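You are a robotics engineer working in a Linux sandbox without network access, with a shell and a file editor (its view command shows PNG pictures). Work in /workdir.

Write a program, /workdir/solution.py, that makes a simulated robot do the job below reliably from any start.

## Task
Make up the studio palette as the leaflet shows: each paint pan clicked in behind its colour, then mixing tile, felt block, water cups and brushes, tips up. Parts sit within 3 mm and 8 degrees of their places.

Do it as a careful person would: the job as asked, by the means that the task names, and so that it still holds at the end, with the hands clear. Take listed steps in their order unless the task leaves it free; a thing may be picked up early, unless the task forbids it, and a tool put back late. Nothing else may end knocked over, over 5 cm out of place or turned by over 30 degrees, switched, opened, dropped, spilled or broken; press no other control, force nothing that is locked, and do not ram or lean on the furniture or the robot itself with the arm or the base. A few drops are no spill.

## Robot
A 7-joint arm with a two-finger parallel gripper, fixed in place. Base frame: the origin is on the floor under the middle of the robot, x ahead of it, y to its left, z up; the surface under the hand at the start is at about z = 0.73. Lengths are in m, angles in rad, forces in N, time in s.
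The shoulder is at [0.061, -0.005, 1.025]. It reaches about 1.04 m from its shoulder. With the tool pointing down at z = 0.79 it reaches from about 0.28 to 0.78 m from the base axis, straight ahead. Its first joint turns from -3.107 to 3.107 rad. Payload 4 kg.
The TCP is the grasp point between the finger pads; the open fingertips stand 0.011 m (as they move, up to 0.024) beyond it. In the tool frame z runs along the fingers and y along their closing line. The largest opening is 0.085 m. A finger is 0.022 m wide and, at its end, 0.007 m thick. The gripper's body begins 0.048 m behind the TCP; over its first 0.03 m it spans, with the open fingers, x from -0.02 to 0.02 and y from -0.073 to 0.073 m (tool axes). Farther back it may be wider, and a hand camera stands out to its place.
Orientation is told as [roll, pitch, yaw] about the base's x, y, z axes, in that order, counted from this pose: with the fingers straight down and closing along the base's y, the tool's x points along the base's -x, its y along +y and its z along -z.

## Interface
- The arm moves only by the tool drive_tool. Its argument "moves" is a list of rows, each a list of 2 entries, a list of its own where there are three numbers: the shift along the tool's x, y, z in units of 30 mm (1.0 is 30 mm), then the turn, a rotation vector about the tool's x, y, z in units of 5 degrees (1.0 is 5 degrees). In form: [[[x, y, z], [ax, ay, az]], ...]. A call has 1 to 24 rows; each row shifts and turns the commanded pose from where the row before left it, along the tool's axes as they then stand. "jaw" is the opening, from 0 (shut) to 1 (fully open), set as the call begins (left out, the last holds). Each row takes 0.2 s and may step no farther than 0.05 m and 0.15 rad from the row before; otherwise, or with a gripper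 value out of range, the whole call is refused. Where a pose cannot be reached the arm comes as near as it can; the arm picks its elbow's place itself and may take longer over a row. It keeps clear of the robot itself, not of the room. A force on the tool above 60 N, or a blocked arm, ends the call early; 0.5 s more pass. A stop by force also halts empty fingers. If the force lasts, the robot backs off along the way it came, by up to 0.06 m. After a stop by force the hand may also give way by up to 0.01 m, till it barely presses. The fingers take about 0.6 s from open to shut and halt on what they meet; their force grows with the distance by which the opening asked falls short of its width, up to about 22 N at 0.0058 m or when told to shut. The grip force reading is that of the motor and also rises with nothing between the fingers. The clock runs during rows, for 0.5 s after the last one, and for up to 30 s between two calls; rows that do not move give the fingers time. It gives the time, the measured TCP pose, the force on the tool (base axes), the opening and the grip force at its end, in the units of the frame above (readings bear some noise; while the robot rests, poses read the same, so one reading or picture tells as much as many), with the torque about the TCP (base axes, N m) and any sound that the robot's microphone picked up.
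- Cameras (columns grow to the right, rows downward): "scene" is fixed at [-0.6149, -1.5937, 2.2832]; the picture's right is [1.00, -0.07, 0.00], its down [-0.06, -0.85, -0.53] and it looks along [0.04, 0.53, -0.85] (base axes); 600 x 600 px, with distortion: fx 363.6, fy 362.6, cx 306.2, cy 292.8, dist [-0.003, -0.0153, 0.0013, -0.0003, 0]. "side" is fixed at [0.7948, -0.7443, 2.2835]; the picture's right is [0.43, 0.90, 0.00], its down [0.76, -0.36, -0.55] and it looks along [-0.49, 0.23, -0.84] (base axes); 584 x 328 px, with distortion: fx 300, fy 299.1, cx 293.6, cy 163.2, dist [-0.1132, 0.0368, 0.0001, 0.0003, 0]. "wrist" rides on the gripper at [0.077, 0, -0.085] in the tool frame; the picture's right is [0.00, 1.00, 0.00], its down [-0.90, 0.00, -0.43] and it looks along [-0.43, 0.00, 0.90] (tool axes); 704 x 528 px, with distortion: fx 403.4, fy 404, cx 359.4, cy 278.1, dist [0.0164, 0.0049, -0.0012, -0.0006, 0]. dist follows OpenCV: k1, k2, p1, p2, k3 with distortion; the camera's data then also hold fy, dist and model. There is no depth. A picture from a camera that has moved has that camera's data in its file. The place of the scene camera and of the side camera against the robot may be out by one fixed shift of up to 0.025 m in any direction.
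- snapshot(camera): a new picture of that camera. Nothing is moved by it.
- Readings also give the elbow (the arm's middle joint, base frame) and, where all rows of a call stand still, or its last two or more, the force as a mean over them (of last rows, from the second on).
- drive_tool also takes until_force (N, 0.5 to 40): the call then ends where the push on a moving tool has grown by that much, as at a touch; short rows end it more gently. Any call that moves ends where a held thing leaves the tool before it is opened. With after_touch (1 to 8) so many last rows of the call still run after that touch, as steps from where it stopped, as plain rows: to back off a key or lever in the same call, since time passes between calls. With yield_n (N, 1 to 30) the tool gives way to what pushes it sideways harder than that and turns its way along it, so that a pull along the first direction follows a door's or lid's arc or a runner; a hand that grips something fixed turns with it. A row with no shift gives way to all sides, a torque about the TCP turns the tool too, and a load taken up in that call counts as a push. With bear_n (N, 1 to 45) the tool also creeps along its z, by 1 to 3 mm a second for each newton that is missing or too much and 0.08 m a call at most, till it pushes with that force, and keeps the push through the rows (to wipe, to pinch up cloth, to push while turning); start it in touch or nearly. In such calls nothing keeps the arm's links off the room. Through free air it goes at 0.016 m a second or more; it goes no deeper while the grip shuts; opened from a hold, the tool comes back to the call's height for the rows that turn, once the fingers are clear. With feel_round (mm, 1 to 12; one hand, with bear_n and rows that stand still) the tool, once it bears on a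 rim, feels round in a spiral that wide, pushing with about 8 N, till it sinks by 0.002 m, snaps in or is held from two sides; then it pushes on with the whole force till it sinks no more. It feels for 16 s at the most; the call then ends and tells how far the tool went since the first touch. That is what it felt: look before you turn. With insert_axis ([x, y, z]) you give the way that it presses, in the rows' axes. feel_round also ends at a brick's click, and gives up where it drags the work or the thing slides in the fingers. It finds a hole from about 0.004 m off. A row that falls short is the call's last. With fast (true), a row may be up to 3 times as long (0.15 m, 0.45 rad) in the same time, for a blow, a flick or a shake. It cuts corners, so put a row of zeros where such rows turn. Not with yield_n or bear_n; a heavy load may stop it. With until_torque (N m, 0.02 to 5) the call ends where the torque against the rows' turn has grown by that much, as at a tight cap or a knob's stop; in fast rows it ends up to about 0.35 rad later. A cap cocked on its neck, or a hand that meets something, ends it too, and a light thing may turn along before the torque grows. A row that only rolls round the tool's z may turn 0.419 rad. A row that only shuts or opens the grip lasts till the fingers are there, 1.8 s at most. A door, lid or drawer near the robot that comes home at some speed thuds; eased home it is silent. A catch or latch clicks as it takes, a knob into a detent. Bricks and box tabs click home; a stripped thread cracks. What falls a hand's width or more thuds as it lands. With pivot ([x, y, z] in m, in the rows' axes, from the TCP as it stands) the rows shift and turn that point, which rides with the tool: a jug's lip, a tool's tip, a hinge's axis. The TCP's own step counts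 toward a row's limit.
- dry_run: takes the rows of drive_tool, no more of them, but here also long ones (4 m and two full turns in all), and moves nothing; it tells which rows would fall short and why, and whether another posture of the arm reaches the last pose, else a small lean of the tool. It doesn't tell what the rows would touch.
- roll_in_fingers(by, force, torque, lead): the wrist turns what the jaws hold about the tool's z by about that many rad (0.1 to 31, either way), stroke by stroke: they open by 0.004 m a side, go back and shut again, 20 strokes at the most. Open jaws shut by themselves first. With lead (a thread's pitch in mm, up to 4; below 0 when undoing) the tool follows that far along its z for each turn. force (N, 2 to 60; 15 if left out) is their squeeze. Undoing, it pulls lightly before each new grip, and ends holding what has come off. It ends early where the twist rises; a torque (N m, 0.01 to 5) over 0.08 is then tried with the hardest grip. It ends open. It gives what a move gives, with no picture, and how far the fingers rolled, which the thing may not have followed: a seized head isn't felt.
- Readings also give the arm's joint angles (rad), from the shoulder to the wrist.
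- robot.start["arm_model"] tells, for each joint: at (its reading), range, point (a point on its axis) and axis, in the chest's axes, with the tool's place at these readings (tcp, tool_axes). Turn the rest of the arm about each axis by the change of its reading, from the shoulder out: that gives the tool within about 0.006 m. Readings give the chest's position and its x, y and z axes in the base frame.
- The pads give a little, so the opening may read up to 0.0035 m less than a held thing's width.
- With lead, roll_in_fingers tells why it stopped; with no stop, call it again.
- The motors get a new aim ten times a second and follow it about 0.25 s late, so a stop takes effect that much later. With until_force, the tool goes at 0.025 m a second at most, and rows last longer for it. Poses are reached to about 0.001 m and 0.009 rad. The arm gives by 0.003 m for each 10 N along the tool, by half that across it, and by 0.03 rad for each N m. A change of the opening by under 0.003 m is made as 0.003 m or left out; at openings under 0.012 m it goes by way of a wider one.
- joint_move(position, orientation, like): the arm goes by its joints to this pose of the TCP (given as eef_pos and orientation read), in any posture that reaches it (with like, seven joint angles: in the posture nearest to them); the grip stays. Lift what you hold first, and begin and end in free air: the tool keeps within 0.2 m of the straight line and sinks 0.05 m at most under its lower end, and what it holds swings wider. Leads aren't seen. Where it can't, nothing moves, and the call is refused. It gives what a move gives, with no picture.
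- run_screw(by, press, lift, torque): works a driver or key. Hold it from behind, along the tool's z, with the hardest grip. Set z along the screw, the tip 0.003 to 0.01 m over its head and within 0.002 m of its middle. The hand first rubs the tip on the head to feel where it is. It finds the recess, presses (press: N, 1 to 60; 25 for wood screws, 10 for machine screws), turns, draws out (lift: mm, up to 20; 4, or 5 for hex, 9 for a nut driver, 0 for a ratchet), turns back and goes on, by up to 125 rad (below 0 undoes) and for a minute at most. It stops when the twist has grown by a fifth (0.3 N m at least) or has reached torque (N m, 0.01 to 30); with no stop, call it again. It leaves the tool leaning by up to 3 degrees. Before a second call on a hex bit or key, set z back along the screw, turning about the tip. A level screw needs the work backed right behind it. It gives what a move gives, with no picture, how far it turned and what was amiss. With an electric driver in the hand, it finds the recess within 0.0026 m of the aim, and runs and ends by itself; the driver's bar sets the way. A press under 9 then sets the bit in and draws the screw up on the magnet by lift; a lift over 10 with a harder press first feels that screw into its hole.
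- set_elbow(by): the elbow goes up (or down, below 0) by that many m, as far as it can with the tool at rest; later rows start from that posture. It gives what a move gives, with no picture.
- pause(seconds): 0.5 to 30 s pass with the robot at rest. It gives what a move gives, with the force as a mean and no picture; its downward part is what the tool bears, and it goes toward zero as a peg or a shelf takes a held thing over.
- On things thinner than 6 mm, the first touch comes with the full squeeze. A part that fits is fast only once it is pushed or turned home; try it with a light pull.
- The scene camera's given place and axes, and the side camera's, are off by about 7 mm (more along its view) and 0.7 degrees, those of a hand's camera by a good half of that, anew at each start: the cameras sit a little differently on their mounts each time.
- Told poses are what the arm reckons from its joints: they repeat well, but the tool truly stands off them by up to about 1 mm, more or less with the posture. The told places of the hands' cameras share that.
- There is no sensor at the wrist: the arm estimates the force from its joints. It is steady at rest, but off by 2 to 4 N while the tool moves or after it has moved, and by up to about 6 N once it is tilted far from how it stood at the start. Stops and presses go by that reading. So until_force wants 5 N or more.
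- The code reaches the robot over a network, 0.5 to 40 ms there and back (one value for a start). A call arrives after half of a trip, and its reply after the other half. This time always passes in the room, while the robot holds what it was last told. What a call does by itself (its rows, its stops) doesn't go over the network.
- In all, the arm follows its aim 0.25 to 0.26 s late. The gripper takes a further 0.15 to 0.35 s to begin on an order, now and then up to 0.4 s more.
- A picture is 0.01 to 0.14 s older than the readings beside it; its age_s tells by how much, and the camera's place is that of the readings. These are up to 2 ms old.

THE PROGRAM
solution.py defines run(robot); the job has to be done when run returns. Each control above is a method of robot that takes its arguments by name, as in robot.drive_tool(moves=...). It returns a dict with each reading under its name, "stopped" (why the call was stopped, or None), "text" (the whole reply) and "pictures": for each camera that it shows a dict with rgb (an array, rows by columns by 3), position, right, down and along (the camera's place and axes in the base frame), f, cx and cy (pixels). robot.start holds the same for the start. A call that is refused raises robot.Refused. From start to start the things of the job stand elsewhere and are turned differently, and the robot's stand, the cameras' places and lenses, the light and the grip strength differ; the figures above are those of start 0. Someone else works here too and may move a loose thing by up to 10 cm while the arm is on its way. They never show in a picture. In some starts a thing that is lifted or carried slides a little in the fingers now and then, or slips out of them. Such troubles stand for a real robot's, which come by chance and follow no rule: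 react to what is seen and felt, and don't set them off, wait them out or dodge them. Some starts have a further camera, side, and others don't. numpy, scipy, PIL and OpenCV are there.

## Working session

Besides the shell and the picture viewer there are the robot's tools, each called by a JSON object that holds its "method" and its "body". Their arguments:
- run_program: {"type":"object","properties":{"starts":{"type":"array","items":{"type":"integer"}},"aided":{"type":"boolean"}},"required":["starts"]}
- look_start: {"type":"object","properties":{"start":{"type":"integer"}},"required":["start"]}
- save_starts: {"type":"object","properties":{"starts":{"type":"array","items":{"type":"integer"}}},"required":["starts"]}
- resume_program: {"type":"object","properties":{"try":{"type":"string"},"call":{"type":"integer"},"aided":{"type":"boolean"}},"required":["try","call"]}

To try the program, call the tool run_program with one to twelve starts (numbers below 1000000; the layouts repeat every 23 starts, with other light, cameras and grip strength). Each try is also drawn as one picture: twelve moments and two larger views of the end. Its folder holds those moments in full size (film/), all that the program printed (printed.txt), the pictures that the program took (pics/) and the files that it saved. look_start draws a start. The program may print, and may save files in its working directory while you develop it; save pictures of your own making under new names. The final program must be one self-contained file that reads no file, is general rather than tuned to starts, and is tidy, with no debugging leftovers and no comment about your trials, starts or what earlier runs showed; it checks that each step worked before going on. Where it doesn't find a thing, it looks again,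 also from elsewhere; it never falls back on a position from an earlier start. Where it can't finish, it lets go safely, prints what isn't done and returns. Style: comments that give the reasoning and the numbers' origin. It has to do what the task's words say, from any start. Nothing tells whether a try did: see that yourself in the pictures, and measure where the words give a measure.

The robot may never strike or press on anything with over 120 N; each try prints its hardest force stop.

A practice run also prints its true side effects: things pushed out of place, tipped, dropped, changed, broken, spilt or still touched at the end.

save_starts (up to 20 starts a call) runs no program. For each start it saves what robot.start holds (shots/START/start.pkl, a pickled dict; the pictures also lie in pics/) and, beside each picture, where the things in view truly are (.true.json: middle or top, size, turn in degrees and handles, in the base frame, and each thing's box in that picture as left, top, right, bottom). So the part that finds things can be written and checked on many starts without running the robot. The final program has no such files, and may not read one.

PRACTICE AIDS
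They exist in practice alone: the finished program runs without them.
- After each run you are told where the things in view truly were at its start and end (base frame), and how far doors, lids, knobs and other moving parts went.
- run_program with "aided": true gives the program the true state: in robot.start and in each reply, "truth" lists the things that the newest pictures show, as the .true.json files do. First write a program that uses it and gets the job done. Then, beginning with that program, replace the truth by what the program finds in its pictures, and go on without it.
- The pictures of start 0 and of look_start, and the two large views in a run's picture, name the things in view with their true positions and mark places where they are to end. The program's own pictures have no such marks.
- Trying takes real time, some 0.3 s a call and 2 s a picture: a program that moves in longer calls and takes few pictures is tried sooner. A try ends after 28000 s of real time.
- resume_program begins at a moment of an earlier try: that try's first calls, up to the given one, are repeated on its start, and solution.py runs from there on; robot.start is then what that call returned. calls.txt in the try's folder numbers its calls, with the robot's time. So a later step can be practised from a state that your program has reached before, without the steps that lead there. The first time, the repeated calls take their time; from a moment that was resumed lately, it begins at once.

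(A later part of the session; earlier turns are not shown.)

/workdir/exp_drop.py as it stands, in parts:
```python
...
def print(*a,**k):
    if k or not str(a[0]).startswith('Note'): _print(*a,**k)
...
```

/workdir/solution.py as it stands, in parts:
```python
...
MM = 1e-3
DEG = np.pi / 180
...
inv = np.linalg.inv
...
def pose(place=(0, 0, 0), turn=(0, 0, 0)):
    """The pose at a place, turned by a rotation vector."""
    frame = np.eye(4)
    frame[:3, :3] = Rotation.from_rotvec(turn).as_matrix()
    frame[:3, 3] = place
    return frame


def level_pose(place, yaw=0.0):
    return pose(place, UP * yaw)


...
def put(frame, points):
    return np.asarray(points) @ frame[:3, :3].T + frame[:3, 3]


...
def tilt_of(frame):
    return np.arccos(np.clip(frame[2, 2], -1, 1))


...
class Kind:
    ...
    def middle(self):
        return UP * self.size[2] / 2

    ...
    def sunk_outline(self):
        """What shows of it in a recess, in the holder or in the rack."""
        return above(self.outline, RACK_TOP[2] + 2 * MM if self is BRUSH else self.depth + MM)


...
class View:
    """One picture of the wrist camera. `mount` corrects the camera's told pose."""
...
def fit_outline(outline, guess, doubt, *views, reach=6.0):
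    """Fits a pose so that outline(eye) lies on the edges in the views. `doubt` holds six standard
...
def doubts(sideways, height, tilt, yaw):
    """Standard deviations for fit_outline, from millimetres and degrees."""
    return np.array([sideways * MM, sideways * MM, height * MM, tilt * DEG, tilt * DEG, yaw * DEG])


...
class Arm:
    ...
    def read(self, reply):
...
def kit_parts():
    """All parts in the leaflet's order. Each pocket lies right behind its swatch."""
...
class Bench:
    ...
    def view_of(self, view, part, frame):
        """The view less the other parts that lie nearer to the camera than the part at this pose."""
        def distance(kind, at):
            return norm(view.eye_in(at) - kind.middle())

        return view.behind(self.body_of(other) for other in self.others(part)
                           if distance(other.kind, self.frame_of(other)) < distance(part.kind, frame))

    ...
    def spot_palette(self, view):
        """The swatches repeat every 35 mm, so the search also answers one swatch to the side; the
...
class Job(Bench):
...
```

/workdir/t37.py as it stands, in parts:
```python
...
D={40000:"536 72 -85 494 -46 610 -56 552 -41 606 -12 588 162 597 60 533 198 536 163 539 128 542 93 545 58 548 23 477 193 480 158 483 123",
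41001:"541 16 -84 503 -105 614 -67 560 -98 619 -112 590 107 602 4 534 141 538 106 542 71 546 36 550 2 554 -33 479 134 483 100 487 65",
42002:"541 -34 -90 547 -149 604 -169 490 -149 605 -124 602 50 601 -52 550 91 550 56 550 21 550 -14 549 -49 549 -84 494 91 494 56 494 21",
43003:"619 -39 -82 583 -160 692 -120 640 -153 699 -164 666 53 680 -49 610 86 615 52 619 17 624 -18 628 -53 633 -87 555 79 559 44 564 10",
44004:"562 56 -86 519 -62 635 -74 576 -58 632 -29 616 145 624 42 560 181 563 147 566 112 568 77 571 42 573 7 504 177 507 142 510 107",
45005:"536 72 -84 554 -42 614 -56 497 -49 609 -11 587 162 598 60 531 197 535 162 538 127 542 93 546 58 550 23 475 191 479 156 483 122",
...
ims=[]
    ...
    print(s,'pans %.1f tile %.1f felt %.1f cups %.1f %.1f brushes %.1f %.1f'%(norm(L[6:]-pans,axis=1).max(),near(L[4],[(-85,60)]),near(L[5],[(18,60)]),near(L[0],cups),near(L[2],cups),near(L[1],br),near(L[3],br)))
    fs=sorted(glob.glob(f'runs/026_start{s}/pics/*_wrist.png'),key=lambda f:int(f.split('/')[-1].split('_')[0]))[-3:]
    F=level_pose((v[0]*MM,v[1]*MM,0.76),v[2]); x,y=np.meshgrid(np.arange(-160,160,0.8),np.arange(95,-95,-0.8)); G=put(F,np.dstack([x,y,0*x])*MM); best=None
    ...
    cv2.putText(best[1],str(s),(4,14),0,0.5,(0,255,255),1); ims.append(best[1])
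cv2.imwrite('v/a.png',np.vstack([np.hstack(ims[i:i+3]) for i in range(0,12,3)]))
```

View /workdir/v/a.png

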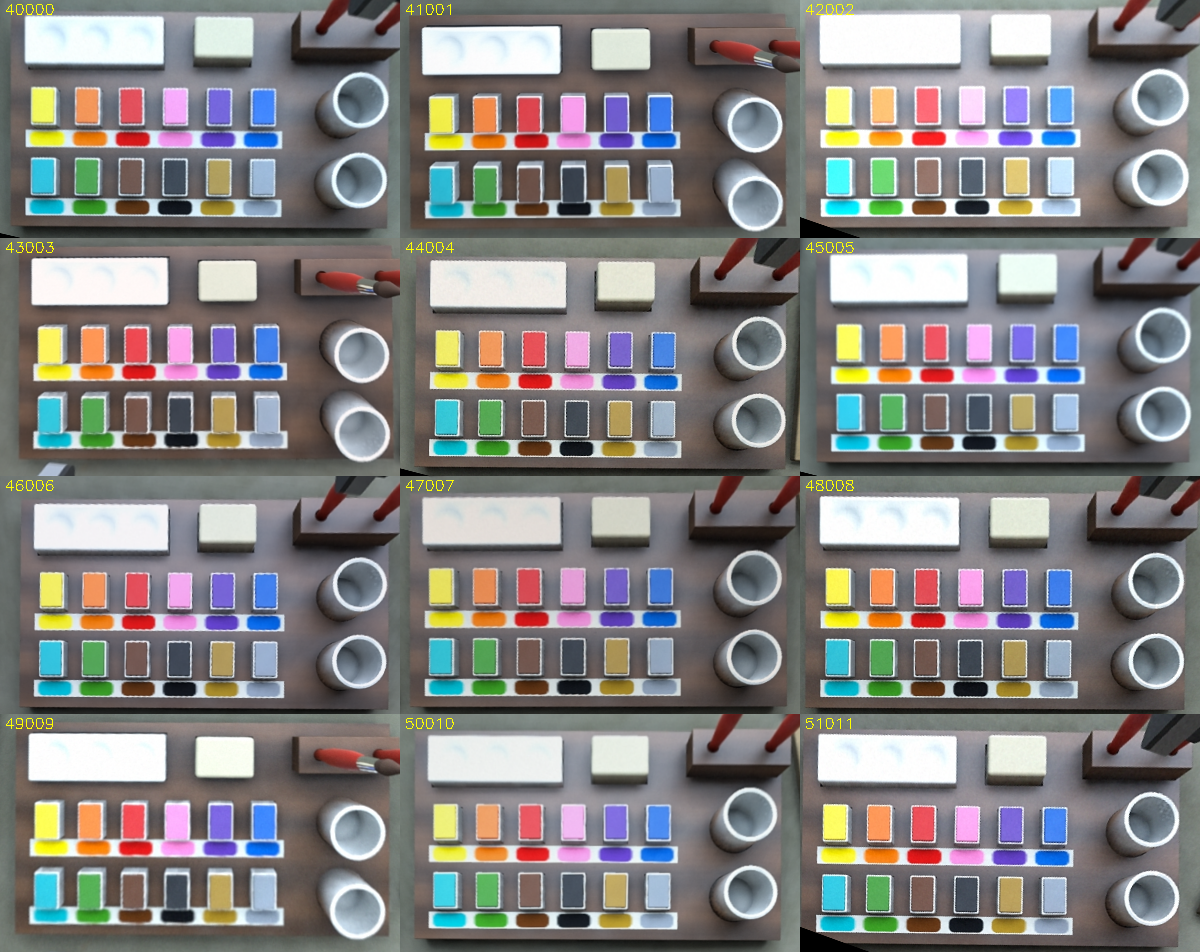

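{"method": "run_program", "body": {"starts": [52012,53013,54014,55015,56016,57017,58018,59019,60020,61021,62022]}}

```text
start 52012: the program ran to its end; ended at 705 s after 463 calls; force stops 0; side effects: none; picture: runs/027_start52012/film.png
truly, at the start (base frame, m): studio palette middle [0.567, 0.069, 0.751], turned -98.0 degrees; water cup middle [0.613, -0.169, 0.757], turned -83.0 degrees; mop brush middle [0.677, -0.167, 0.805], turned -83.0 degrees; water cup middle [0.623, -0.249, 0.757], turned -83.0 degrees; mop brush middle [0.685, -0.237, 0.805], turned -83.0 degrees; mixing tile middle [0.557, -0.216, 0.746], turned -83.0 degrees; felt blotting block middle [0.499, -0.223, 0.749], turned -83.0 degrees; yellow paint pan middle [0.644, 0.36, 0.742], turned -90.0 degrees; orange paint pan middle [0.528, 0.304, 0.742], turned -90.0 degrees; red paint pan middle [0.702, 0.416, 0.742], turned -90.0 degrees; pink paint pan middle [0.586, 0.36, 0.742], turned -90.0 degrees; purple paint pan middle [0.702, 0.304, 0.742], turned -90.0 degrees; blue paint pan middle [0.528, 0.416, 0.742], turned -90.0 degrees; teal paint pan middle [0.586, 0.304, 0.742], turned -90.0 degrees; green paint pan middle [0.702, 0.36, 0.742], turned -90.0 degrees; brown paint pan middle [0.528, 0.36, 0.742], turned -90.0 degrees
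truly, at the end (base frame, m): studio palette middle [0.566, 0.069, 0.751], turned -98.0 degrees; water cup middle [0.557, -0.046, 0.763], turned -91.0 degrees; mop brush middle [0.611, -0.074, 0.817], turned -70.0 degrees; water cup middle [0.499, -0.039, 0.763], turned -101.0 degrees; mop brush middle [0.617, -0.029, 0.817], turned -82.0 degrees; mixing tile middle [0.637, 0.144, 0.752], turned -98.0 degrees; felt blotting block middle [0.623, 0.043, 0.755], turned -98.0 degrees; yellow paint pan middle [0.591, 0.191, 0.752], turned -98.0 degrees; orange paint pan middle [0.586, 0.157, 0.752], turned -98.0 degrees; red paint pan middle [0.582, 0.122, 0.752], turned -98.0 degrees; pink paint pan middle [0.577, 0.087, 0.752], turned -98.0 degrees; purple paint pan middle [0.572, 0.053, 0.752], turned -98.0 degrees; blue paint pan middle [0.568, 0.018, 0.752], turned -97.0 degrees; teal paint pan middle [0.536, 0.199, 0.752], turned -98.0 degrees; green paint pan middle [0.531, 0.164, 0.752], turned -98.0 degrees; brown paint pan middle [0.526, 0.13, 0.752], turned -98.0 degrees
Note: paint pan 2 is no longer between the fingers
Note: paint pan 2 did not click
Note: paint pan 6 is no longer between the fingers
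The palette is made up.

start 53013: the program ran to its end; ended at 631 s after 409 calls; force stops 0; side effects: none; picture: runs/027_start53013/film.png
truly, at the start (base frame, m): studio palette middle [0.544, 0.072, 0.751], turned -103.0 degrees; water cup middle [0.64, -0.165, 0.757], turned -90.0 degrees; mop brush middle [0.703, -0.17, 0.805], turned -90.0 degrees; water cup middle [0.64, -0.245, 0.757], turned -90.0 degrees; mop brush middle [0.703, -0.24, 0.805], turned -90.0 degrees; mixing tile middle [0.579, -0.205, 0.746], turned -90.0 degrees; felt blotting block middle [0.52, -0.205, 0.749], turned -90.0 degrees; yellow paint pan middle [0.644, 0.36, 0.742], turned -90.0 degrees; orange paint pan middle [0.528, 0.304, 0.742], turned -90.0 degrees; red paint pan middle [0.702, 0.416, 0.742], turned -90.0 degrees; pink paint pan middle [0.586, 0.36, 0.742], turned -90.0 degrees; purple paint pan middle [0.702, 0.304, 0.742], turned -90.0 degrees; blue paint pan middle [0.528, 0.416, 0.742], turned -90.0 degrees; teal paint pan middle [0.586, 0.304, 0.742], turned -90.0 degrees; green paint pan middle [0.702, 0.36, 0.742], turned -90.0 degrees; brown paint pan middle [0.528, 0.36, 0.742], turned -90.0 degrees
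truly, at the end (base frame, m): studio palette middle [0.539, 0.072, 0.751], turned -103.0 degrees; water cup middle [0.519, -0.041, 0.763], turned -92.0 degrees; mop brush middle [0.569, -0.074, 0.817], turned -83.0 degrees; water cup middle [0.463, -0.028, 0.763], turned -104.0 degrees; mop brush middle [0.58, -0.03, 0.817], turned -93.0 degrees; mixing tile middle [0.617, 0.141, 0.752], turned -103.0 degrees; felt blotting block middle [0.594, 0.041, 0.755], turned -104.0 degrees; yellow paint pan middle [0.576, 0.192, 0.752], turned -104.0 degrees; orange paint pan middle [0.568, 0.158, 0.752], turned -103.0 degrees; red paint pan middle [0.56, 0.124, 0.752], turned -103.0 degrees; pink paint pan middle [0.552, 0.09, 0.752], turned -103.0 degrees; purple paint pan middle [0.543, 0.056, 0.752], turned -103.0 degrees; blue paint pan middle [0.535, 0.022, 0.752], turned -103.0 degrees; teal paint pan middle [0.522, 0.205, 0.752], turned -103.0 degrees; green paint pan middle [0.513, 0.171, 0.752], turned -103.0 degrees; brown paint pan middle [0.505, 0.137, 0.752], turned -104.0 degrees
The palette is made up.

start 54014: the program ran to its end; ended at 621 s after 417 calls; force stops 0; side effects: none; picture: runs/027_start54014/film.png
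truly, at the start (base frame, m): studio palette middle [0.567, 0.07, 0.751], turned -90.0 degrees; water cup middle [0.592, -0.168, 0.757], turned -80.0 degrees; mop brush middle [0.655, -0.162, 0.805], turned -80.0 degrees; water cup middle [0.607, -0.247, 0.757], turned -80.0 degrees; mop brush middle [0.668, -0.231, 0.805], turned -80.0 degrees; mixing tile middle [0.54, -0.218, 0.746], turned -80.0 degrees; felt blotting block middle [0.482, -0.229, 0.749], turned -80.0 degrees; yellow paint pan middle [0.644, 0.36, 0.742], turned -90.0 degrees; orange paint pan middle [0.528, 0.304, 0.742], turned -90.0 degrees; red paint pan middle [0.702, 0.416, 0.742], turned -90.0 degrees; pink paint pan middle [0.586, 0.36, 0.742], turned -90.0 degrees; purple paint pan middle [0.702, 0.304, 0.742], turned -90.0 degrees; blue paint pan middle [0.528, 0.416, 0.742], turned -90.0 degrees; teal paint pan middle [0.586, 0.304, 0.742], turned -90.0 degrees; green paint pan middle [0.702, 0.36, 0.742], turned -90.0 degrees; brown paint pan middle [0.528, 0.36, 0.742], turned -90.0 degrees
truly, at the end (base frame, m): studio palette middle [0.563, 0.069, 0.751], turned -89.0 degrees; water cup middle [0.57, -0.046, 0.763], turned -88.0 degrees; mop brush middle [0.627, -0.02, 0.817], turned -77.0 degrees; water cup middle [0.513, -0.047, 0.764], turned -101.0 degrees; mop brush middle [0.627, -0.065, 0.817], turned -101.0 degrees; mixing tile middle [0.621, 0.156, 0.752], turned -89.0 degrees; felt blotting block middle [0.623, 0.052, 0.755], turned -90.0 degrees; yellow paint pan middle [0.569, 0.195, 0.752], turned -89.0 degrees; orange paint pan middle [0.57, 0.16, 0.752], turned -90.0 degrees; red paint pan middle [0.57, 0.125, 0.752], turned -89.0 degrees; pink paint pan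 middle [0.571, 0.09, 0.752], turned -89.0 degrees; purple paint pan middle [0.571, 0.055, 0.752], turned -89.0 degrees; blue paint pan middle [0.572, 0.02, 0.752], turned -89.0 degrees; teal paint pan middle [0.513, 0.194, 0.752], turned -89.0 degrees; green paint pan middle [0.514, 0.159, 0.752], turned -89.0 degrees; brown paint pan middle [0.514, 0.124, 0.752], turned -89.0 degrees
Note: paint pan 4 is not between the fingers
The palette is made up.

start 55015: the program ran to its end; ended at 596 s after 403 calls; force stops 0; side effects: none; picture: runs/027_start55015/film.png
truly, at the start (base frame, m): studio palette middle [0.543, 0.064, 0.751], turned -85.0 degrees; water cup middle [0.639, -0.163, 0.757], turned 175.0 degrees; mop brush middle [0.693, -0.175, 0.805], turned -81.0 degrees; water cup middle [0.642, -0.259, 0.757], turned -81.0 degrees; mop brush middle [0.704, -0.244, 0.805], turned -81.0 degrees; mixing tile middle [0.576, -0.229, 0.746], turned -81.0 degrees; felt blotting block middle [0.518, -0.238, 0.749], turned -81.0 degrees; yellow paint pan middle [0.644, 0.36, 0.742], turned -90.0 degrees; orange paint pan middle [0.528, 0.304, 0.742], turned -90.0 degrees; red paint pan middle [0.702, 0.416, 0.742], turned -90.0 degrees; pink paint pan middle [0.586, 0.36, 0.742], turned -90.0 degrees; purple paint pan middle [0.702, 0.304, 0.742], turned -90.0 degrees; blue paint pan middle [0.528, 0.416, 0.742], turned -90.0 degrees; teal paint pan middle [0.586, 0.304, 0.742], turned -90.0 degrees; green paint pan middle [0.702, 0.36, 0.742], turned -90.0 degrees; brown paint pan middle [0.528, 0.36, 0.742], turned -90.0 degrees
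truly, at the end (base frame, m): studio palette middle [0.542, 0.065, 0.751], turned -85.0 degrees; water cup middle [0.5, -0.054, 0.763], turned 170.0 degrees; mop brush middle [0.617, -0.064, 0.817], turned -76.0 degrees; water cup middle [0.559, -0.049, 0.763], turned -104.0 degrees; mop brush middle [0.612, -0.019, 0.817], turned -67.0 degrees; mixing tile middle [0.593, 0.155, 0.752], turned -85.0 degrees; felt blotting block middle [0.603, 0.053, 0.755], turned -85.0 degrees; yellow paint pan middle [0.538, 0.19, 0.752], turned -84.0 degrees; orange paint pan middle [0.541, 0.156, 0.752], turned -84.0 degrees; red paint pan middle [0.544, 0.121, 0.752], turned -85.0 degrees; pink paint pan middle [0.548, 0.086, 0.752], turned -84.0 degrees; purple paint pan middle [0.551, 0.051, 0.752], turned -85.0 degrees; blue paint pan middle [0.554, 0.016, 0.752], turned -84.0 degrees; teal paint pan middle [0.482, 0.185, 0.752], turned -84.0 degrees; green paint pan middle [0.485, 0.15, 0.752], turned -84.0 degrees; brown paint pan middle [0.489, 0.116, 0.752], turned -84.0 degrees
The palette is made up.

start 56016: the program ran to its end; ended at 682 s after 425 calls; force stops 0; side effects: none; picture: runs/027_start56016/film.png
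truly, at the start (base frame, m): studio palette middle [0.551, -0.044, 0.751], turned -87.0 degrees; water cup middle [0.647, -0.286, 0.757], turned -93.0 degrees; mop brush middle [0.709, -0.295, 0.805], turned -93.0 degrees; water cup middle [0.652, -0.349, 0.757], turned 104.0 degrees; mop brush middle [0.705, -0.365, 0.805], turned -93.0 degrees; mixing tile middle [0.583, -0.323, 0.746], turned -93.0 degrees; felt blotting block middle [0.524, -0.319, 0.749], turned -93.0 degrees; yellow paint pan middle [0.644, 0.26, 0.742], turned -90.0 degrees; orange paint pan middle [0.528, 0.204, 0.742], turned -90.0 degrees; red paint pan middle [0.702, 0.316, 0.742], turned -90.0 degrees; pink paint pan middle [0.586, 0.26, 0.742], turned -90.0 degrees; purple paint pan middle [0.702, 0.204, 0.742], turned -90.0 degrees; blue paint pan middle [0.528, 0.316, 0.742], turned -90.0 degrees; teal paint pan middle [0.586, 0.204, 0.742], turned -90.0 degrees; green paint pan middle [0.702, 0.26, 0.742], turned -90.0 degrees; brown paint pan middle [0.528, 0.26, 0.742], turned -90.0 degrees
truly, at the end (base frame, m): studio palette middle [0.55, -0.045, 0.751], turned -87.0 degrees; water cup middle [0.562, -0.16, 0.763], turned -99.0 degrees; mop brush middle [0.617, -0.132, 0.817], turned -117.0 degrees; water cup middle [0.504, -0.163, 0.763], turned 89.0 degrees; mop brush middle [0.62, -0.178, 0.817], turned -111.0 degrees; mixing tile middle [0.605, 0.042, 0.752], turned -87.0 degrees; felt blotting block middle [0.611, -0.06, 0.755], turned -87.0 degrees; yellow paint pan middle [0.552, 0.08, 0.752], turned -87.0 degrees; orange paint pan middle [0.554, 0.045, 0.752], turned -87.0 degrees; red paint pan middle [0.555, 0.01, 0.752], turned -87.0 degrees; pink paint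 pan middle [0.557, -0.025, 0.752], turned -87.0 degrees; purple paint pan middle [0.559, -0.06, 0.752], turned -87.0 degrees; blue paint pan middle [0.56, -0.095, 0.752], turned -87.0 degrees; teal paint pan middle [0.496, 0.077, 0.752], turned -87.0 degrees; green paint pan middle [0.498, 0.042, 0.752], turned -87.0 degrees; brown paint pan middle [0.499, 0.007, 0.752], turned -87.0 degrees
Note: paint pan 8 is not where it was seen
The palette is made up.

start 57017: the program ran to its end; ended at 680 s after 438 calls; force stops 0; side effects: none; picture: runs/027_start57017/film.png
truly, at the start (base frame, m): studio palette middle [0.566, 0.063, 0.751], turned -93.0 degrees; water cup middle [0.666, -0.185, 0.757], turned -23.0 degrees; mop brush middle [0.709, -0.196, 0.805], turned -95.0 degrees; water cup middle [0.64, -0.266, 0.757], turned -95.0 degrees; mop brush middle [0.703, -0.266, 0.805], turned -95.0 degrees; mixing tile middle [0.583, -0.221, 0.746], turned -95.0 degrees; felt blotting block middle [0.51, -0.195, 0.749], turned -20.0 degrees; yellow paint pan middle [0.644, 0.36, 0.742], turned -90.0 degrees; orange paint pan middle [0.528, 0.304, 0.742], turned -90.0 degrees; red paint pan middle [0.702, 0.416, 0.742], turned -90.0 degrees; pink paint pan middle [0.586, 0.36, 0.742], turned -90.0 degrees; purple paint pan middle [0.702, 0.304, 0.742], turned -90.0 degrees; blue paint pan middle [0.528, 0.416, 0.742], turned -90.0 degrees; teal paint pan middle [0.586, 0.304, 0.742], turned -90.0 degrees; green paint pan middle [0.702, 0.36, 0.742], turned -90.0 degrees; brown paint pan middle [0.528, 0.36, 0.742], turned -90.0 degrees
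truly, at the end (base frame, m): studio palette middle [0.564, 0.062, 0.751], turned -92.0 degrees; water cup middle [0.566, -0.052, 0.763], turned -35.0 degrees; mop brush middle [0.623, -0.031, 0.817], turned -103.0 degrees; water cup middle [0.508, -0.05, 0.763], turned -105.0 degrees; mop brush middle [0.622, -0.076, 0.817], turned -108.0 degrees; mixing tile middle [0.628, 0.144, 0.752], turned -93.0 degrees; felt blotting block middle [0.623, 0.042, 0.755], turned -92.0 degrees; yellow paint pan middle [0.577, 0.187, 0.752], turned -92.0 degrees; orange paint pan middle [0.576, 0.152, 0.752], turned -92.0 degrees; red paint pan middle [0.574, 0.117, 0.752], turned -93.0 degrees; pink paint pan middle [0.573, 0.082, 0.752], turned -92.0 degrees; purple paint pan middle [0.571, 0.047, 0.752], turned -93.0 degrees; blue paint pan middle [0.57, 0.012, 0.752], turned -93.0 degrees; teal paint pan middle [0.521, 0.189, 0.752], turned -93.0 degrees; green paint pan middle [0.52, 0.154, 0.752], turned -93.0 degrees; brown paint pan middle [0.518, 0.119, 0.752], turned -92.0 degrees
Note: mixing tile is not where it was seen
Note: mixing tile is not in its place yet
The palette is made up.

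start 58018: the program ran to its end; ended at 629 s after 408 calls; force stops 0; side effects: none; picture: runs/027_start58018/film.png
truly, at the start (base frame, m): studio palette middle [0.54, 0.073, 0.751], turned -93.0 degrees; water cup middle [0.63, -0.156, 0.757], turned 96.0 degrees; mop brush middle [0.688, -0.166, 0.805], turned -86.0 degrees; water cup middle [0.63, -0.245, 0.757], turned -86.0 degrees; mop brush middle [0.693, -0.236, 0.805], turned -86.0 degrees; mixing tile middle [0.566, -0.209, 0.746], turned -86.0 degrees; felt blotting block middle [0.5, -0.195, 0.749], turned 16.0 degrees; yellow paint pan middle [0.644, 0.36, 0.742], turned -90.0 degrees; orange paint pan middle [0.528, 0.304, 0.742], turned -90.0 degrees; red paint pan middle [0.702, 0.416, 0.742], turned -90.0 degrees; pink paint pan middle [0.586, 0.36, 0.742], turned -90.0 degrees; purple paint pan middle [0.702, 0.304, 0.742], turned -90.0 degrees; blue paint pan middle [0.528, 0.416, 0.742], turned -90.0 degrees; teal paint pan middle [0.586, 0.304, 0.742], turned -90.0 degrees; green paint pan middle [0.702, 0.36, 0.742], turned -90.0 degrees; brown paint pan middle [0.528, 0.36, 0.742], turned -90.0 degrees
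truly, at the end (base frame, m): studio palette middle [0.538, 0.073, 0.751], turned -93.0 degrees; water cup middle [0.538, -0.043, 0.763], turned 83.0 degrees; mop brush middle [0.594, -0.066, 0.817], turned -79.0 degrees; water cup middle [0.48, -0.039, 0.763], turned -108.0 degrees; mop brush middle [0.597, -0.02, 0.817], turned -79.0 degrees; mixing tile middle [0.602, 0.154, 0.752], turned -93.0 degrees; felt blotting block middle [0.597, 0.051, 0.755], turned 87.0 degrees; yellow paint pan middle [0.553, 0.197, 0.752], turned -93.0 degrees; orange paint pan middle [0.551, 0.162, 0.752], turned -93.0 degrees; red paint pan middle [0.549, 0.127, 0.752], turned -93.0 degrees; pink paint pan middle [0.547, 0.092, 0.752], turned -93.0 degrees; purple paint pan middle [0.545, 0.057, 0.752], turned -93.0 degrees; blue paint pan middle [0.543, 0.022, 0.752], turned -93.0 degrees; teal paint pan middle [0.497, 0.2, 0.752], turned -94.0 degrees; green paint pan middle [0.495, 0.165, 0.752], turned -92.0 degrees; brown paint pan middle [0.493, 0.13, 0.752], turned -93.0 degrees
The palette is made up.

start 59019: the program ran to its end; ended at 712 s after 441 calls; force stops 0; side effects: none; picture: runs/027_start59019/film.png
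truly, at the start (base frame, m): studio palette middle [0.564, 0.071, 0.751], turned -87.0 degrees; water cup middle [0.602, -0.162, 0.757], turned -86.0 degrees; mop brush middle [0.665, -0.162, 0.805], turned -86.0 degrees; water cup middle [0.608, -0.242, 0.757], turned -86.0 degrees; mop brush middle [0.67, -0.232, 0.805], turned -86.0 degrees; mixing tile middle [0.544, -0.206, 0.746], turned -86.0 degrees; felt blotting block middle [0.473, -0.23, 0.749], turned -133.0 degrees; yellow paint pan middle [0.644, 0.36, 0.742], turned -90.0 degrees; orange paint pan middle [0.528, 0.304, 0.742], turned -90.0 degrees; red paint pan middle [0.702, 0.416, 0.742], turned -90.0 degrees; pink paint pan middle [0.586, 0.36, 0.742], turned -90.0 degrees; purple paint pan middle [0.702, 0.304, 0.742], turned -90.0 degrees; blue paint pan middle [0.528, 0.416, 0.742], turned -90.0 degrees; teal paint pan middle [0.586, 0.304, 0.742], turned -90.0 degrees; green paint pan middle [0.702, 0.36, 0.742], turned -90.0 degrees; brown paint pan middle [0.528, 0.36, 0.742], turned -90.0 degrees
truly, at the end (base frame, m): studio palette middle [0.56, 0.071, 0.751], turned -87.0 degrees; water cup middle [0.573, -0.043, 0.763], turned -93.0 degrees; mop brush middle [0.631, -0.061, 0.817], turned -72.0 degrees; water cup middle [0.515, -0.046, 0.763], turned -104.0 degrees; mop brush middle [0.629, -0.016, 0.817], turned -73.0 degrees; mixing tile middle [0.615, 0.159, 0.752], turned -87.0 degrees; felt blotting block middle [0.62, 0.056, 0.755], turned -87.0 degrees; yellow paint pan middle [0.56, 0.196, 0.752], turned -87.0 degrees; orange paint pan middle [0.562, 0.161, 0.752], turned -87.0 degrees; red paint pan middle [0.565, 0.126, 0.752], turned -87.0 degrees; pink paint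 pan middle [0.567, 0.091, 0.752], turned -87.0 degrees; purple paint pan middle [0.569, 0.056, 0.752], turned -87.0 degrees; blue paint pan middle [0.571, 0.022, 0.752], turned -87.0 degrees; teal paint pan middle [0.505, 0.193, 0.752], turned -87.0 degrees; green paint pan middle [0.507, 0.158, 0.752], turned -87.0 degrees; brown paint pan middle [0.509, 0.123, 0.752], turned -87.0 degrees
Note: paint pan 1 is not where it was seen
Note: paint pan 10 is no longer between the fingers
Note: mixing tile is no longer between the fingers
The palette is made up.

start 60020: the program ran to its end; ended at 602 s after 405 calls; force stops 0; side effects: none; picture: runs/027_start60020/film.png
truly, at the start (base frame, m): studio palette middle [0.551, 0.076, 0.751], turned -97.0 degrees; water cup middle [0.62, -0.169, 0.757], turned -81.0 degrees; mop brush middle [0.684, -0.164, 0.805], turned -81.0 degrees; water cup middle [0.633, -0.248, 0.757], turned -81.0 degrees; mop brush middle [0.695, -0.233, 0.805], turned -81.0 degrees; mixing tile middle [0.567, -0.219, 0.746], turned -81.0 degrees; felt blotting block middle [0.509, -0.228, 0.749], turned -81.0 degrees; yellow paint pan middle [0.644, 0.36, 0.742], turned -90.0 degrees; orange paint pan middle [0.528, 0.304, 0.742], turned -90.0 degrees; red paint pan middle [0.702, 0.416, 0.742], turned -90.0 degrees; pink paint pan middle [0.586, 0.36, 0.742], turned -90.0 degrees; purple paint pan middle [0.702, 0.304, 0.742], turned -90.0 degrees; blue paint pan middle [0.528, 0.416, 0.742], turned -90.0 degrees; teal paint pan middle [0.586, 0.304, 0.742], turned -90.0 degrees; green paint pan middle [0.702, 0.36, 0.742], turned -90.0 degrees; brown paint pan middle [0.528, 0.36, 0.742], turned -90.0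 degrees
truly, at the end (base frame, m): studio palette middle [0.551, 0.076, 0.751], turned -97.0 degrees; water cup middle [0.544, -0.038, 0.763], turned -88.0 degrees; mop brush middle [0.598, -0.065, 0.817], turned -67.0 degrees; water cup middle [0.487, -0.032, 0.763], turned -98.0 degrees; mop brush middle [0.603, -0.021, 0.817], turned -78.0 degrees; mixing tile middle [0.621, 0.153, 0.752], turned -97.0 degrees; felt blotting block middle [0.609, 0.052, 0.755], turned -97.0 degrees; yellow paint pan middle [0.574, 0.2, 0.752], turned -97.0 degrees; orange paint pan middle [0.57, 0.165, 0.752], turned -97.0 degrees; red paint pan middle [0.566, 0.13, 0.752], turned -95.0 degrees; pink paint pan middle [0.562, 0.095, 0.752], turned -97.0 degrees; purple paint pan middle [0.558, 0.061, 0.752], turned -97.0 degrees; blue paint pan middle [0.553, 0.026, 0.752], turned -97.0 degrees; teal paint pan middle [0.518, 0.206, 0.752], turned -97.0 degrees; green paint pan middle [0.514, 0.171, 0.752], turned -97.0 degrees; brown paint pan middle [0.51, 0.137, 0.752], turned -96.0 degrees
The palette is made up.

start 61021: the program ran to its end; ended at 652 s after 436 calls; force stops 0; side effects: none; picture: runs/027_start61021/film.png
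truly, at the start (base frame, m): studio palette middle [0.54, 0.071, 0.751], turned -88.0 degrees; water cup middle [0.629, -0.168, 0.757], turned -87.0 degrees; mop brush middle [0.692, -0.17, 0.805], turned -87.0 degrees; water cup middle [0.632, -0.248, 0.757], turned -87.0 degrees; mop brush middle [0.695, -0.24, 0.805], turned -87.0 degrees; mixing tile middle [0.57, -0.211, 0.746], turned -87.0 degrees; felt blotting block middle [0.511, -0.214, 0.749], turned -87.0 degrees; yellow paint pan middle [0.644, 0.36, 0.742], turned -90.0 degrees; orange paint pan middle [0.528, 0.304, 0.742], turned -90.0 degrees; red paint pan middle [0.702, 0.416, 0.742], turned -90.0 degrees; pink paint pan middle [0.586, 0.36, 0.742], turned -90.0 degrees; purple paint pan middle [0.702, 0.304, 0.742], turned -90.0 degrees; blue paint pan middle [0.528, 0.416, 0.742], turned -90.0 degrees; teal paint pan middle [0.586, 0.304, 0.742], turned -90.0 degrees; green paint pan middle [0.702, 0.36, 0.742], turned -90.0 degrees; brown paint pan middle [0.528, 0.36, 0.742], turned -90.0 degrees
truly, at the end (base frame, m): studio palette middle [0.536, 0.07, 0.751], turned -88.0 degrees; water cup middle [0.545, -0.045, 0.763], turned -95.0 degrees; mop brush middle [0.604, -0.063, 0.817], turned -76.0 degrees; water cup middle [0.488, -0.046, 0.763], turned -106.0 degrees; mop brush middle [0.602, -0.017, 0.817], turned -67.0 degrees; mixing tile middle [0.593, 0.157, 0.752], turned -88.0 degrees; felt blotting block middle [0.596, 0.054, 0.755], turned -88.0 degrees; yellow paint pan middle [0.54, 0.195, 0.752], turned -89.0 degrees; orange paint pan middle [0.541, 0.16, 0.752], turned -88.0 degrees; red paint pan middle [0.542, 0.125, 0.752], turned -88.0 degrees; pink paint pan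 middle [0.543, 0.09, 0.752], turned -89.0 degrees; purple paint pan middle [0.544, 0.056, 0.752], turned -88.0 degrees; blue paint pan middle [0.545, 0.021, 0.752], turned -88.0 degrees; teal paint pan middle [0.484, 0.194, 0.752], turned -88.0 degrees; green paint pan middle [0.485, 0.159, 0.752], turned -88.0 degrees; brown paint pan middle [0.486, 0.124, 0.752], turned -88.0 degrees
Note: paint pan 6 is not where it was seen
Note: brush 1 is not in its place yet
The palette is made up.

start 62022: the program ran to its end; ended at 619 s after 408 calls; force stops 0; side effects: none; picture: runs/027_start62022/film.png
truly, at the start (base frame, m): studio palette middle [0.545, 0.011, 0.751], turned -87.0 degrees; water cup middle [0.653, -0.23, 0.757], turned -142.0 degrees; mop brush middle [0.702, -0.223, 0.805], turned -86.0 degrees; water cup middle [0.644, -0.302, 0.757], turned -86.0 degrees; mop brush middle [0.707, -0.293, 0.805], turned -86.0 degrees; mixing tile middle [0.581, -0.266, 0.746], turned -86.0 degrees; felt blotting block middle [0.522, -0.269, 0.749], turned -86.0 degrees; yellow paint pan middle [0.644, 0.31, 0.742], turned -90.0 degrees; orange paint pan middle [0.528, 0.254, 0.742], turned -90.0 degrees; red paint pan middle [0.702, 0.366, 0.742], turned -90.0 degrees; pink paint pan middle [0.586, 0.31, 0.742], turned -90.0 degrees; purple paint pan middle [0.702, 0.254, 0.742], turned -90.0 degrees; blue paint pan middle [0.528, 0.366, 0.742], turned -90.0 degrees; teal paint pan middle [0.586, 0.254, 0.742], turned -90.0 degrees; green paint pan middle [0.702, 0.31, 0.742], turned -90.0 degrees; brown paint pan middle [0.528, 0.31, 0.742], turned -90.0 degrees
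truly, at the end (base frame, m): studio palette middle [0.545, 0.011, 0.751], turned -87.0 degrees; water cup middle [0.556, -0.104, 0.763], turned -160.0 degrees; mop brush middle [0.612, -0.076, 0.817], turned -95.0 degrees; water cup middle [0.499, -0.107, 0.763], turned -113.0 degrees; mop brush middle [0.614, -0.121, 0.817], turned -114.0 degrees; mixing tile middle [0.601, 0.098, 0.752], turned -87.0 degrees; felt blotting block middle [0.605, -0.005, 0.755], turned -87.0 degrees; yellow paint pan middle [0.547, 0.136, 0.752], turned -87.0 degrees; orange paint pan middle [0.549, 0.101, 0.752], turned -87.0 degrees; red paint pan middle [0.55, 0.066, 0.752], turned -87.0 degrees; pink paint pan middle [0.552, 0.031, 0.752], turned -87.0 degrees; purple paint pan middle [0.554, -0.004, 0.752], turned -87.0 degrees; blue paint pan middle [0.555, -0.039, 0.752], turned -87.0 degrees; teal paint pan middle [0.491, 0.134, 0.752], turned -87.0 degrees; green paint pan middle [0.493, 0.099, 0.752], turned -87.0 degrees; brown paint pan middle [0.495, 0.064, 0.752], turned -88.0 degrees
The palette is made up.
```

```bash
cd /workdir && python - <<'E'
s=open('t37.py').read()
i=s.index('D={'); j=s.index('pans=np')
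s=s[:i]+'''D={52012:"566 69 -98 557 -46 611 -74 499 -39 617 -29 637 144 623 43 591 191 586 157 582 122 577 87 572 53 568 18 536 199 531 164 526 130",
53013:"539 72 -103 519 -41 569 -74 463 -28 580 -30 617 141 594 41 576 192 568 158 560 124 552 90 543 56 535 22 522 205 513 171 505 137",
54014:"563 69 -89 570 -46 627 -20 513 -47 627 -65 621 156 623 52 569 195 570 160 570 125 571 90 571 55 572 20 513 194 514 159 514 124",
55015:"542 65 -85 500 -54 617 -64 559 -49 612 -19 593 155 603 53 538 190 541 156 544 121 548 86 551 51 554 16 482 185 485 150 489 116",
56016:"550 -45 -87 562 -160 617 -132 504 -163 620 -178 605 42 611 -60 552 80 554 45 555 10 557 -25 559 -60 560 -95 496 77 498 42 499 7",
57017:"564 62 -92 566 -52 623 -31 508 -50 622 -76 628 144 623 42 577 187 576 152 574 117 573 82 571 47 570 12 521 189 520 154 518 119",
58018:"538 73 -93 538 -43 594 -66 480 -39 597 -20 602 154 597 51 553 197 551 162 549 127 547 92 545 57 543 22 497 200 495 165 493 130",
59019:"560 71 -87 573 -43 631 -61 515 -46 629 -16 615 159 620 56 560 196 562 161 565 126 567 91 569 56 571 22 505 193 507 158 509 123",
60020:"551 76 -97 544 -38 598 -65 487 -32 603 -21 621 153 609 52 574 200 570 165 566 130 562 95 558 61 553 26 518 206 514 171 510 137",
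61021:"536 70 -88 545 -45 604 -63 488 -46 602 -17 593 157 596 54 540 195 541 160 542 125 543 90 544 56 545 21 484 194 485 159 486 124",
62022:"545 11 -87 556 -104 612 -76 499 -107 614 -121 601 98 605 -5 547 136 549 101 550 66 552 31 554 -4 555 -39 491 134 493 99 495 64"}
'''+s[j:]
s=s.replace('026_start','027_start').replace("cv2.imwrite","ims.append(0*ims[0])\ncv2.imwrite")
s+='''
for s,names in ((54014,('water cup 1','water cup 2')),(52012,('paint pan 1','paint pan 2','paint pan 4','paint pan 6'))):
    a=np.array(D[s].split(),float)
    fs=sorted(glob.glob(f'runs/027_start{s}/pics/*_wrist.png'),key=lambda f:int(f.split('/')[-1].split('_')[0]))[-4:]
    for f in fs:
        p=json.load(open(f[:-3]+'json')); p['rgb']=cv2.imread(f)[:,:,::-1]; V=View(p,np.eye(4),pose((0,0,9)),0.08)
        J=Job.__new__(Job); J.parts=kit_parts(); J.load=None; J.desk=0.73; J.depth_error=12*MM
        J.palette=level_pose((a[0]*MM,a[1]*MM,0.75),a[2]*DEG)
        for q in J.parts: q.placed,q.lost=True,False
        pf=J.spot_palette(V)
        if pf.agreement<0.7: continue
        J.palette=pf.frame; out=[]
        for q in J.parts:
            if q.name in names:
                seat=pf.frame@q.seat; ft=fit_outline(q.kind.sunk_outline(),seat,doubts(2,2,4,3),J.view_of(V,q,seat)); T=inv(seat)@ft.frame
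                out.append(f"{q.name}: ag {ft.agreement:.2f} iv {ft.in_view:.2f} mid {np.round((put(T,q.kind.middle())-q.kind.middle())/MM,1)} tilt {tilt_of(T)/DEG:.1f}")
        print(s,f.split('/')[-1],round(pf.agreement,2),*out,sep=' | ')
'''
open('t38.py','w').write(s)
E
timeout 400 python t38.py; cmp solution.py old/solution_final1.py && echo same
```

```text
52012 pans 0.5 tile 0.8 felt 0.4 cups 0.3 0.8 brushes 0.6 0.4
53013 pans 0.5 tile 0.3 felt 0.9 cups 1.1 1.6 brushes 0.5 0.8
54014 pans 0.4 tile 0.8 felt 0.8 cups 1.2 1.0 brushes 0.9 1.4
55015 pans 0.6 tile 0.6 felt 0.1 cups 0.7 0.6 brushes 0.8 1.0
56016 pans 0.5 tile 0.9 felt 0.5 cups 0.5 0.5 brushes 0.3 1.0
57017 pans 0.4 tile 1.0 felt 0.3 cups 1.1 0.8 brushes 0.8 1.0
58018 pans 0.2 tile 0.6 felt 0.3 cups 0.7 0.6 brushes 0.8 1.5
59019 pans 0.7 tile 0.4 felt 1.1 cups 0.6 1.1 brushes 0.9 1.0
60020 pans 0.6 tile 0.9 felt 0.5 cups 0.5 0.7 brushes 0.2 0.8
61021 pans 0.6 tile 0.2 felt 0.1 cups 0.4 1.1 brushes 1.6 1.3
62022 pans 0.6 tile 0.5 felt 0.9 cups 0.3 1.1 brushes 0.3 0.2
54014 | 450_wrist.png | 0.97 | water cup 1: ag 0.94 iv 1.00 mid [ 1.3  0.  -0.3] tilt 1.1 | water cup 2: ag 0.94 iv 1.00 mid [0.5 0.1 0.7] tilt 3.1
54014 | 452_wrist.png | 0.96 | water cup 1: ag 0.94 iv 1.00 mid [ 1.8 -0.1 -1.2] tilt 0.4 | water cup 2: ag 0.97 iv 1.00 mid [ 1.5 -0.4 -0.7] tilt 2.8
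52012 | 499_wrist.png | 0.92 | paint pan 1: ag 0.95 iv 1.00 mid [-0.4 -0.6 -1.6] tilt 5.6 | paint pan 2: ag 0.90 iv 1.00 mid [ 0.3 -0.3 -0.5] tilt 2.2 | paint pan 4: ag 0.96 iv 1.00 mid [ 0.3 -0.1 -0.3] tilt 2.6 | paint pan 6: ag 0.79 iv 1.00 mid [-0.2 -0.1 -2.5] tilt 5.0
same
```

View /workdir/v/a.png

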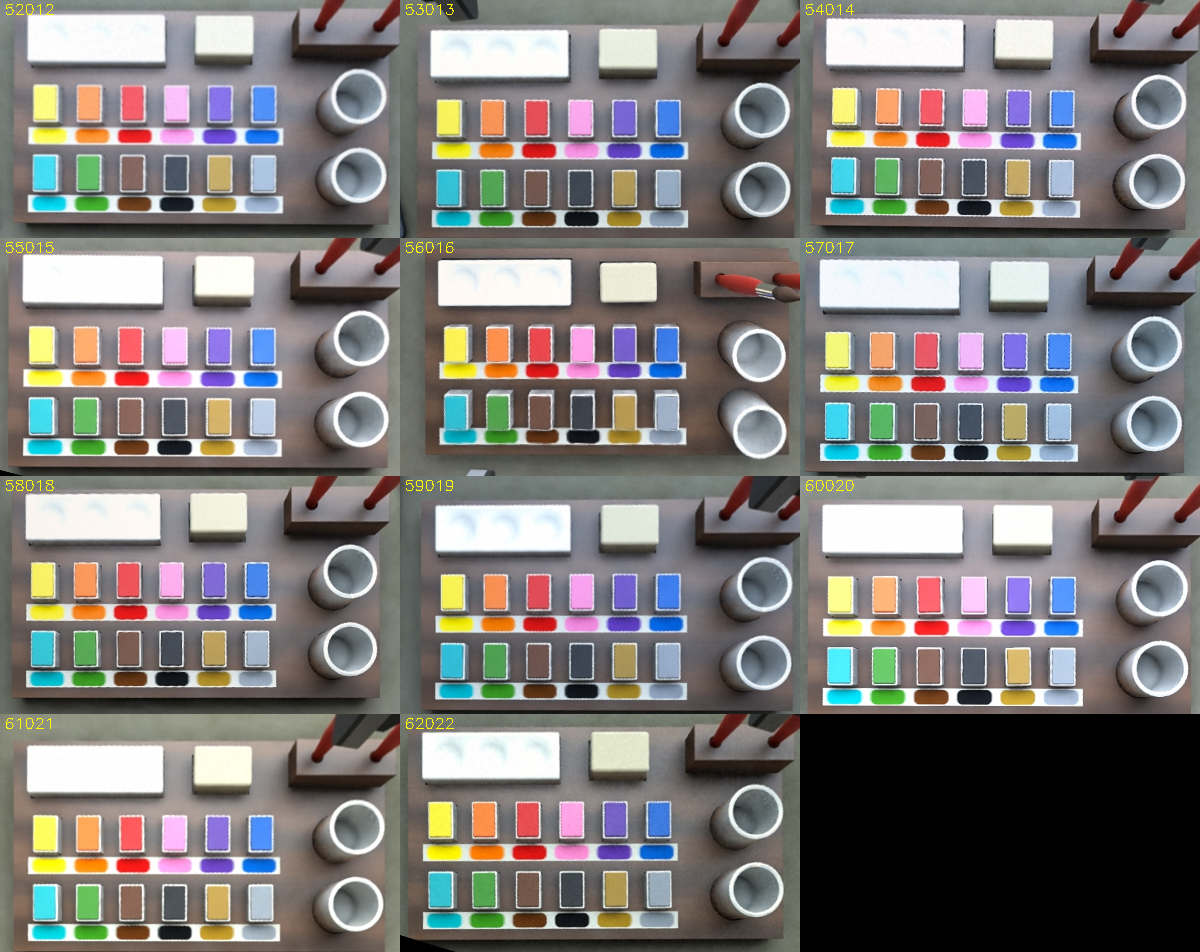

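```bash
cd /workdir && cmp solution.py old/solution_final1.py && echo same && python -m py_compile solution.py && echo compiles && wc -l solution.py && grep -nE "open\(|pickle|truth|imwrite|np\.load|np\.save" solution.py | head
```

```text
same
compiles
1731 solution.py
```

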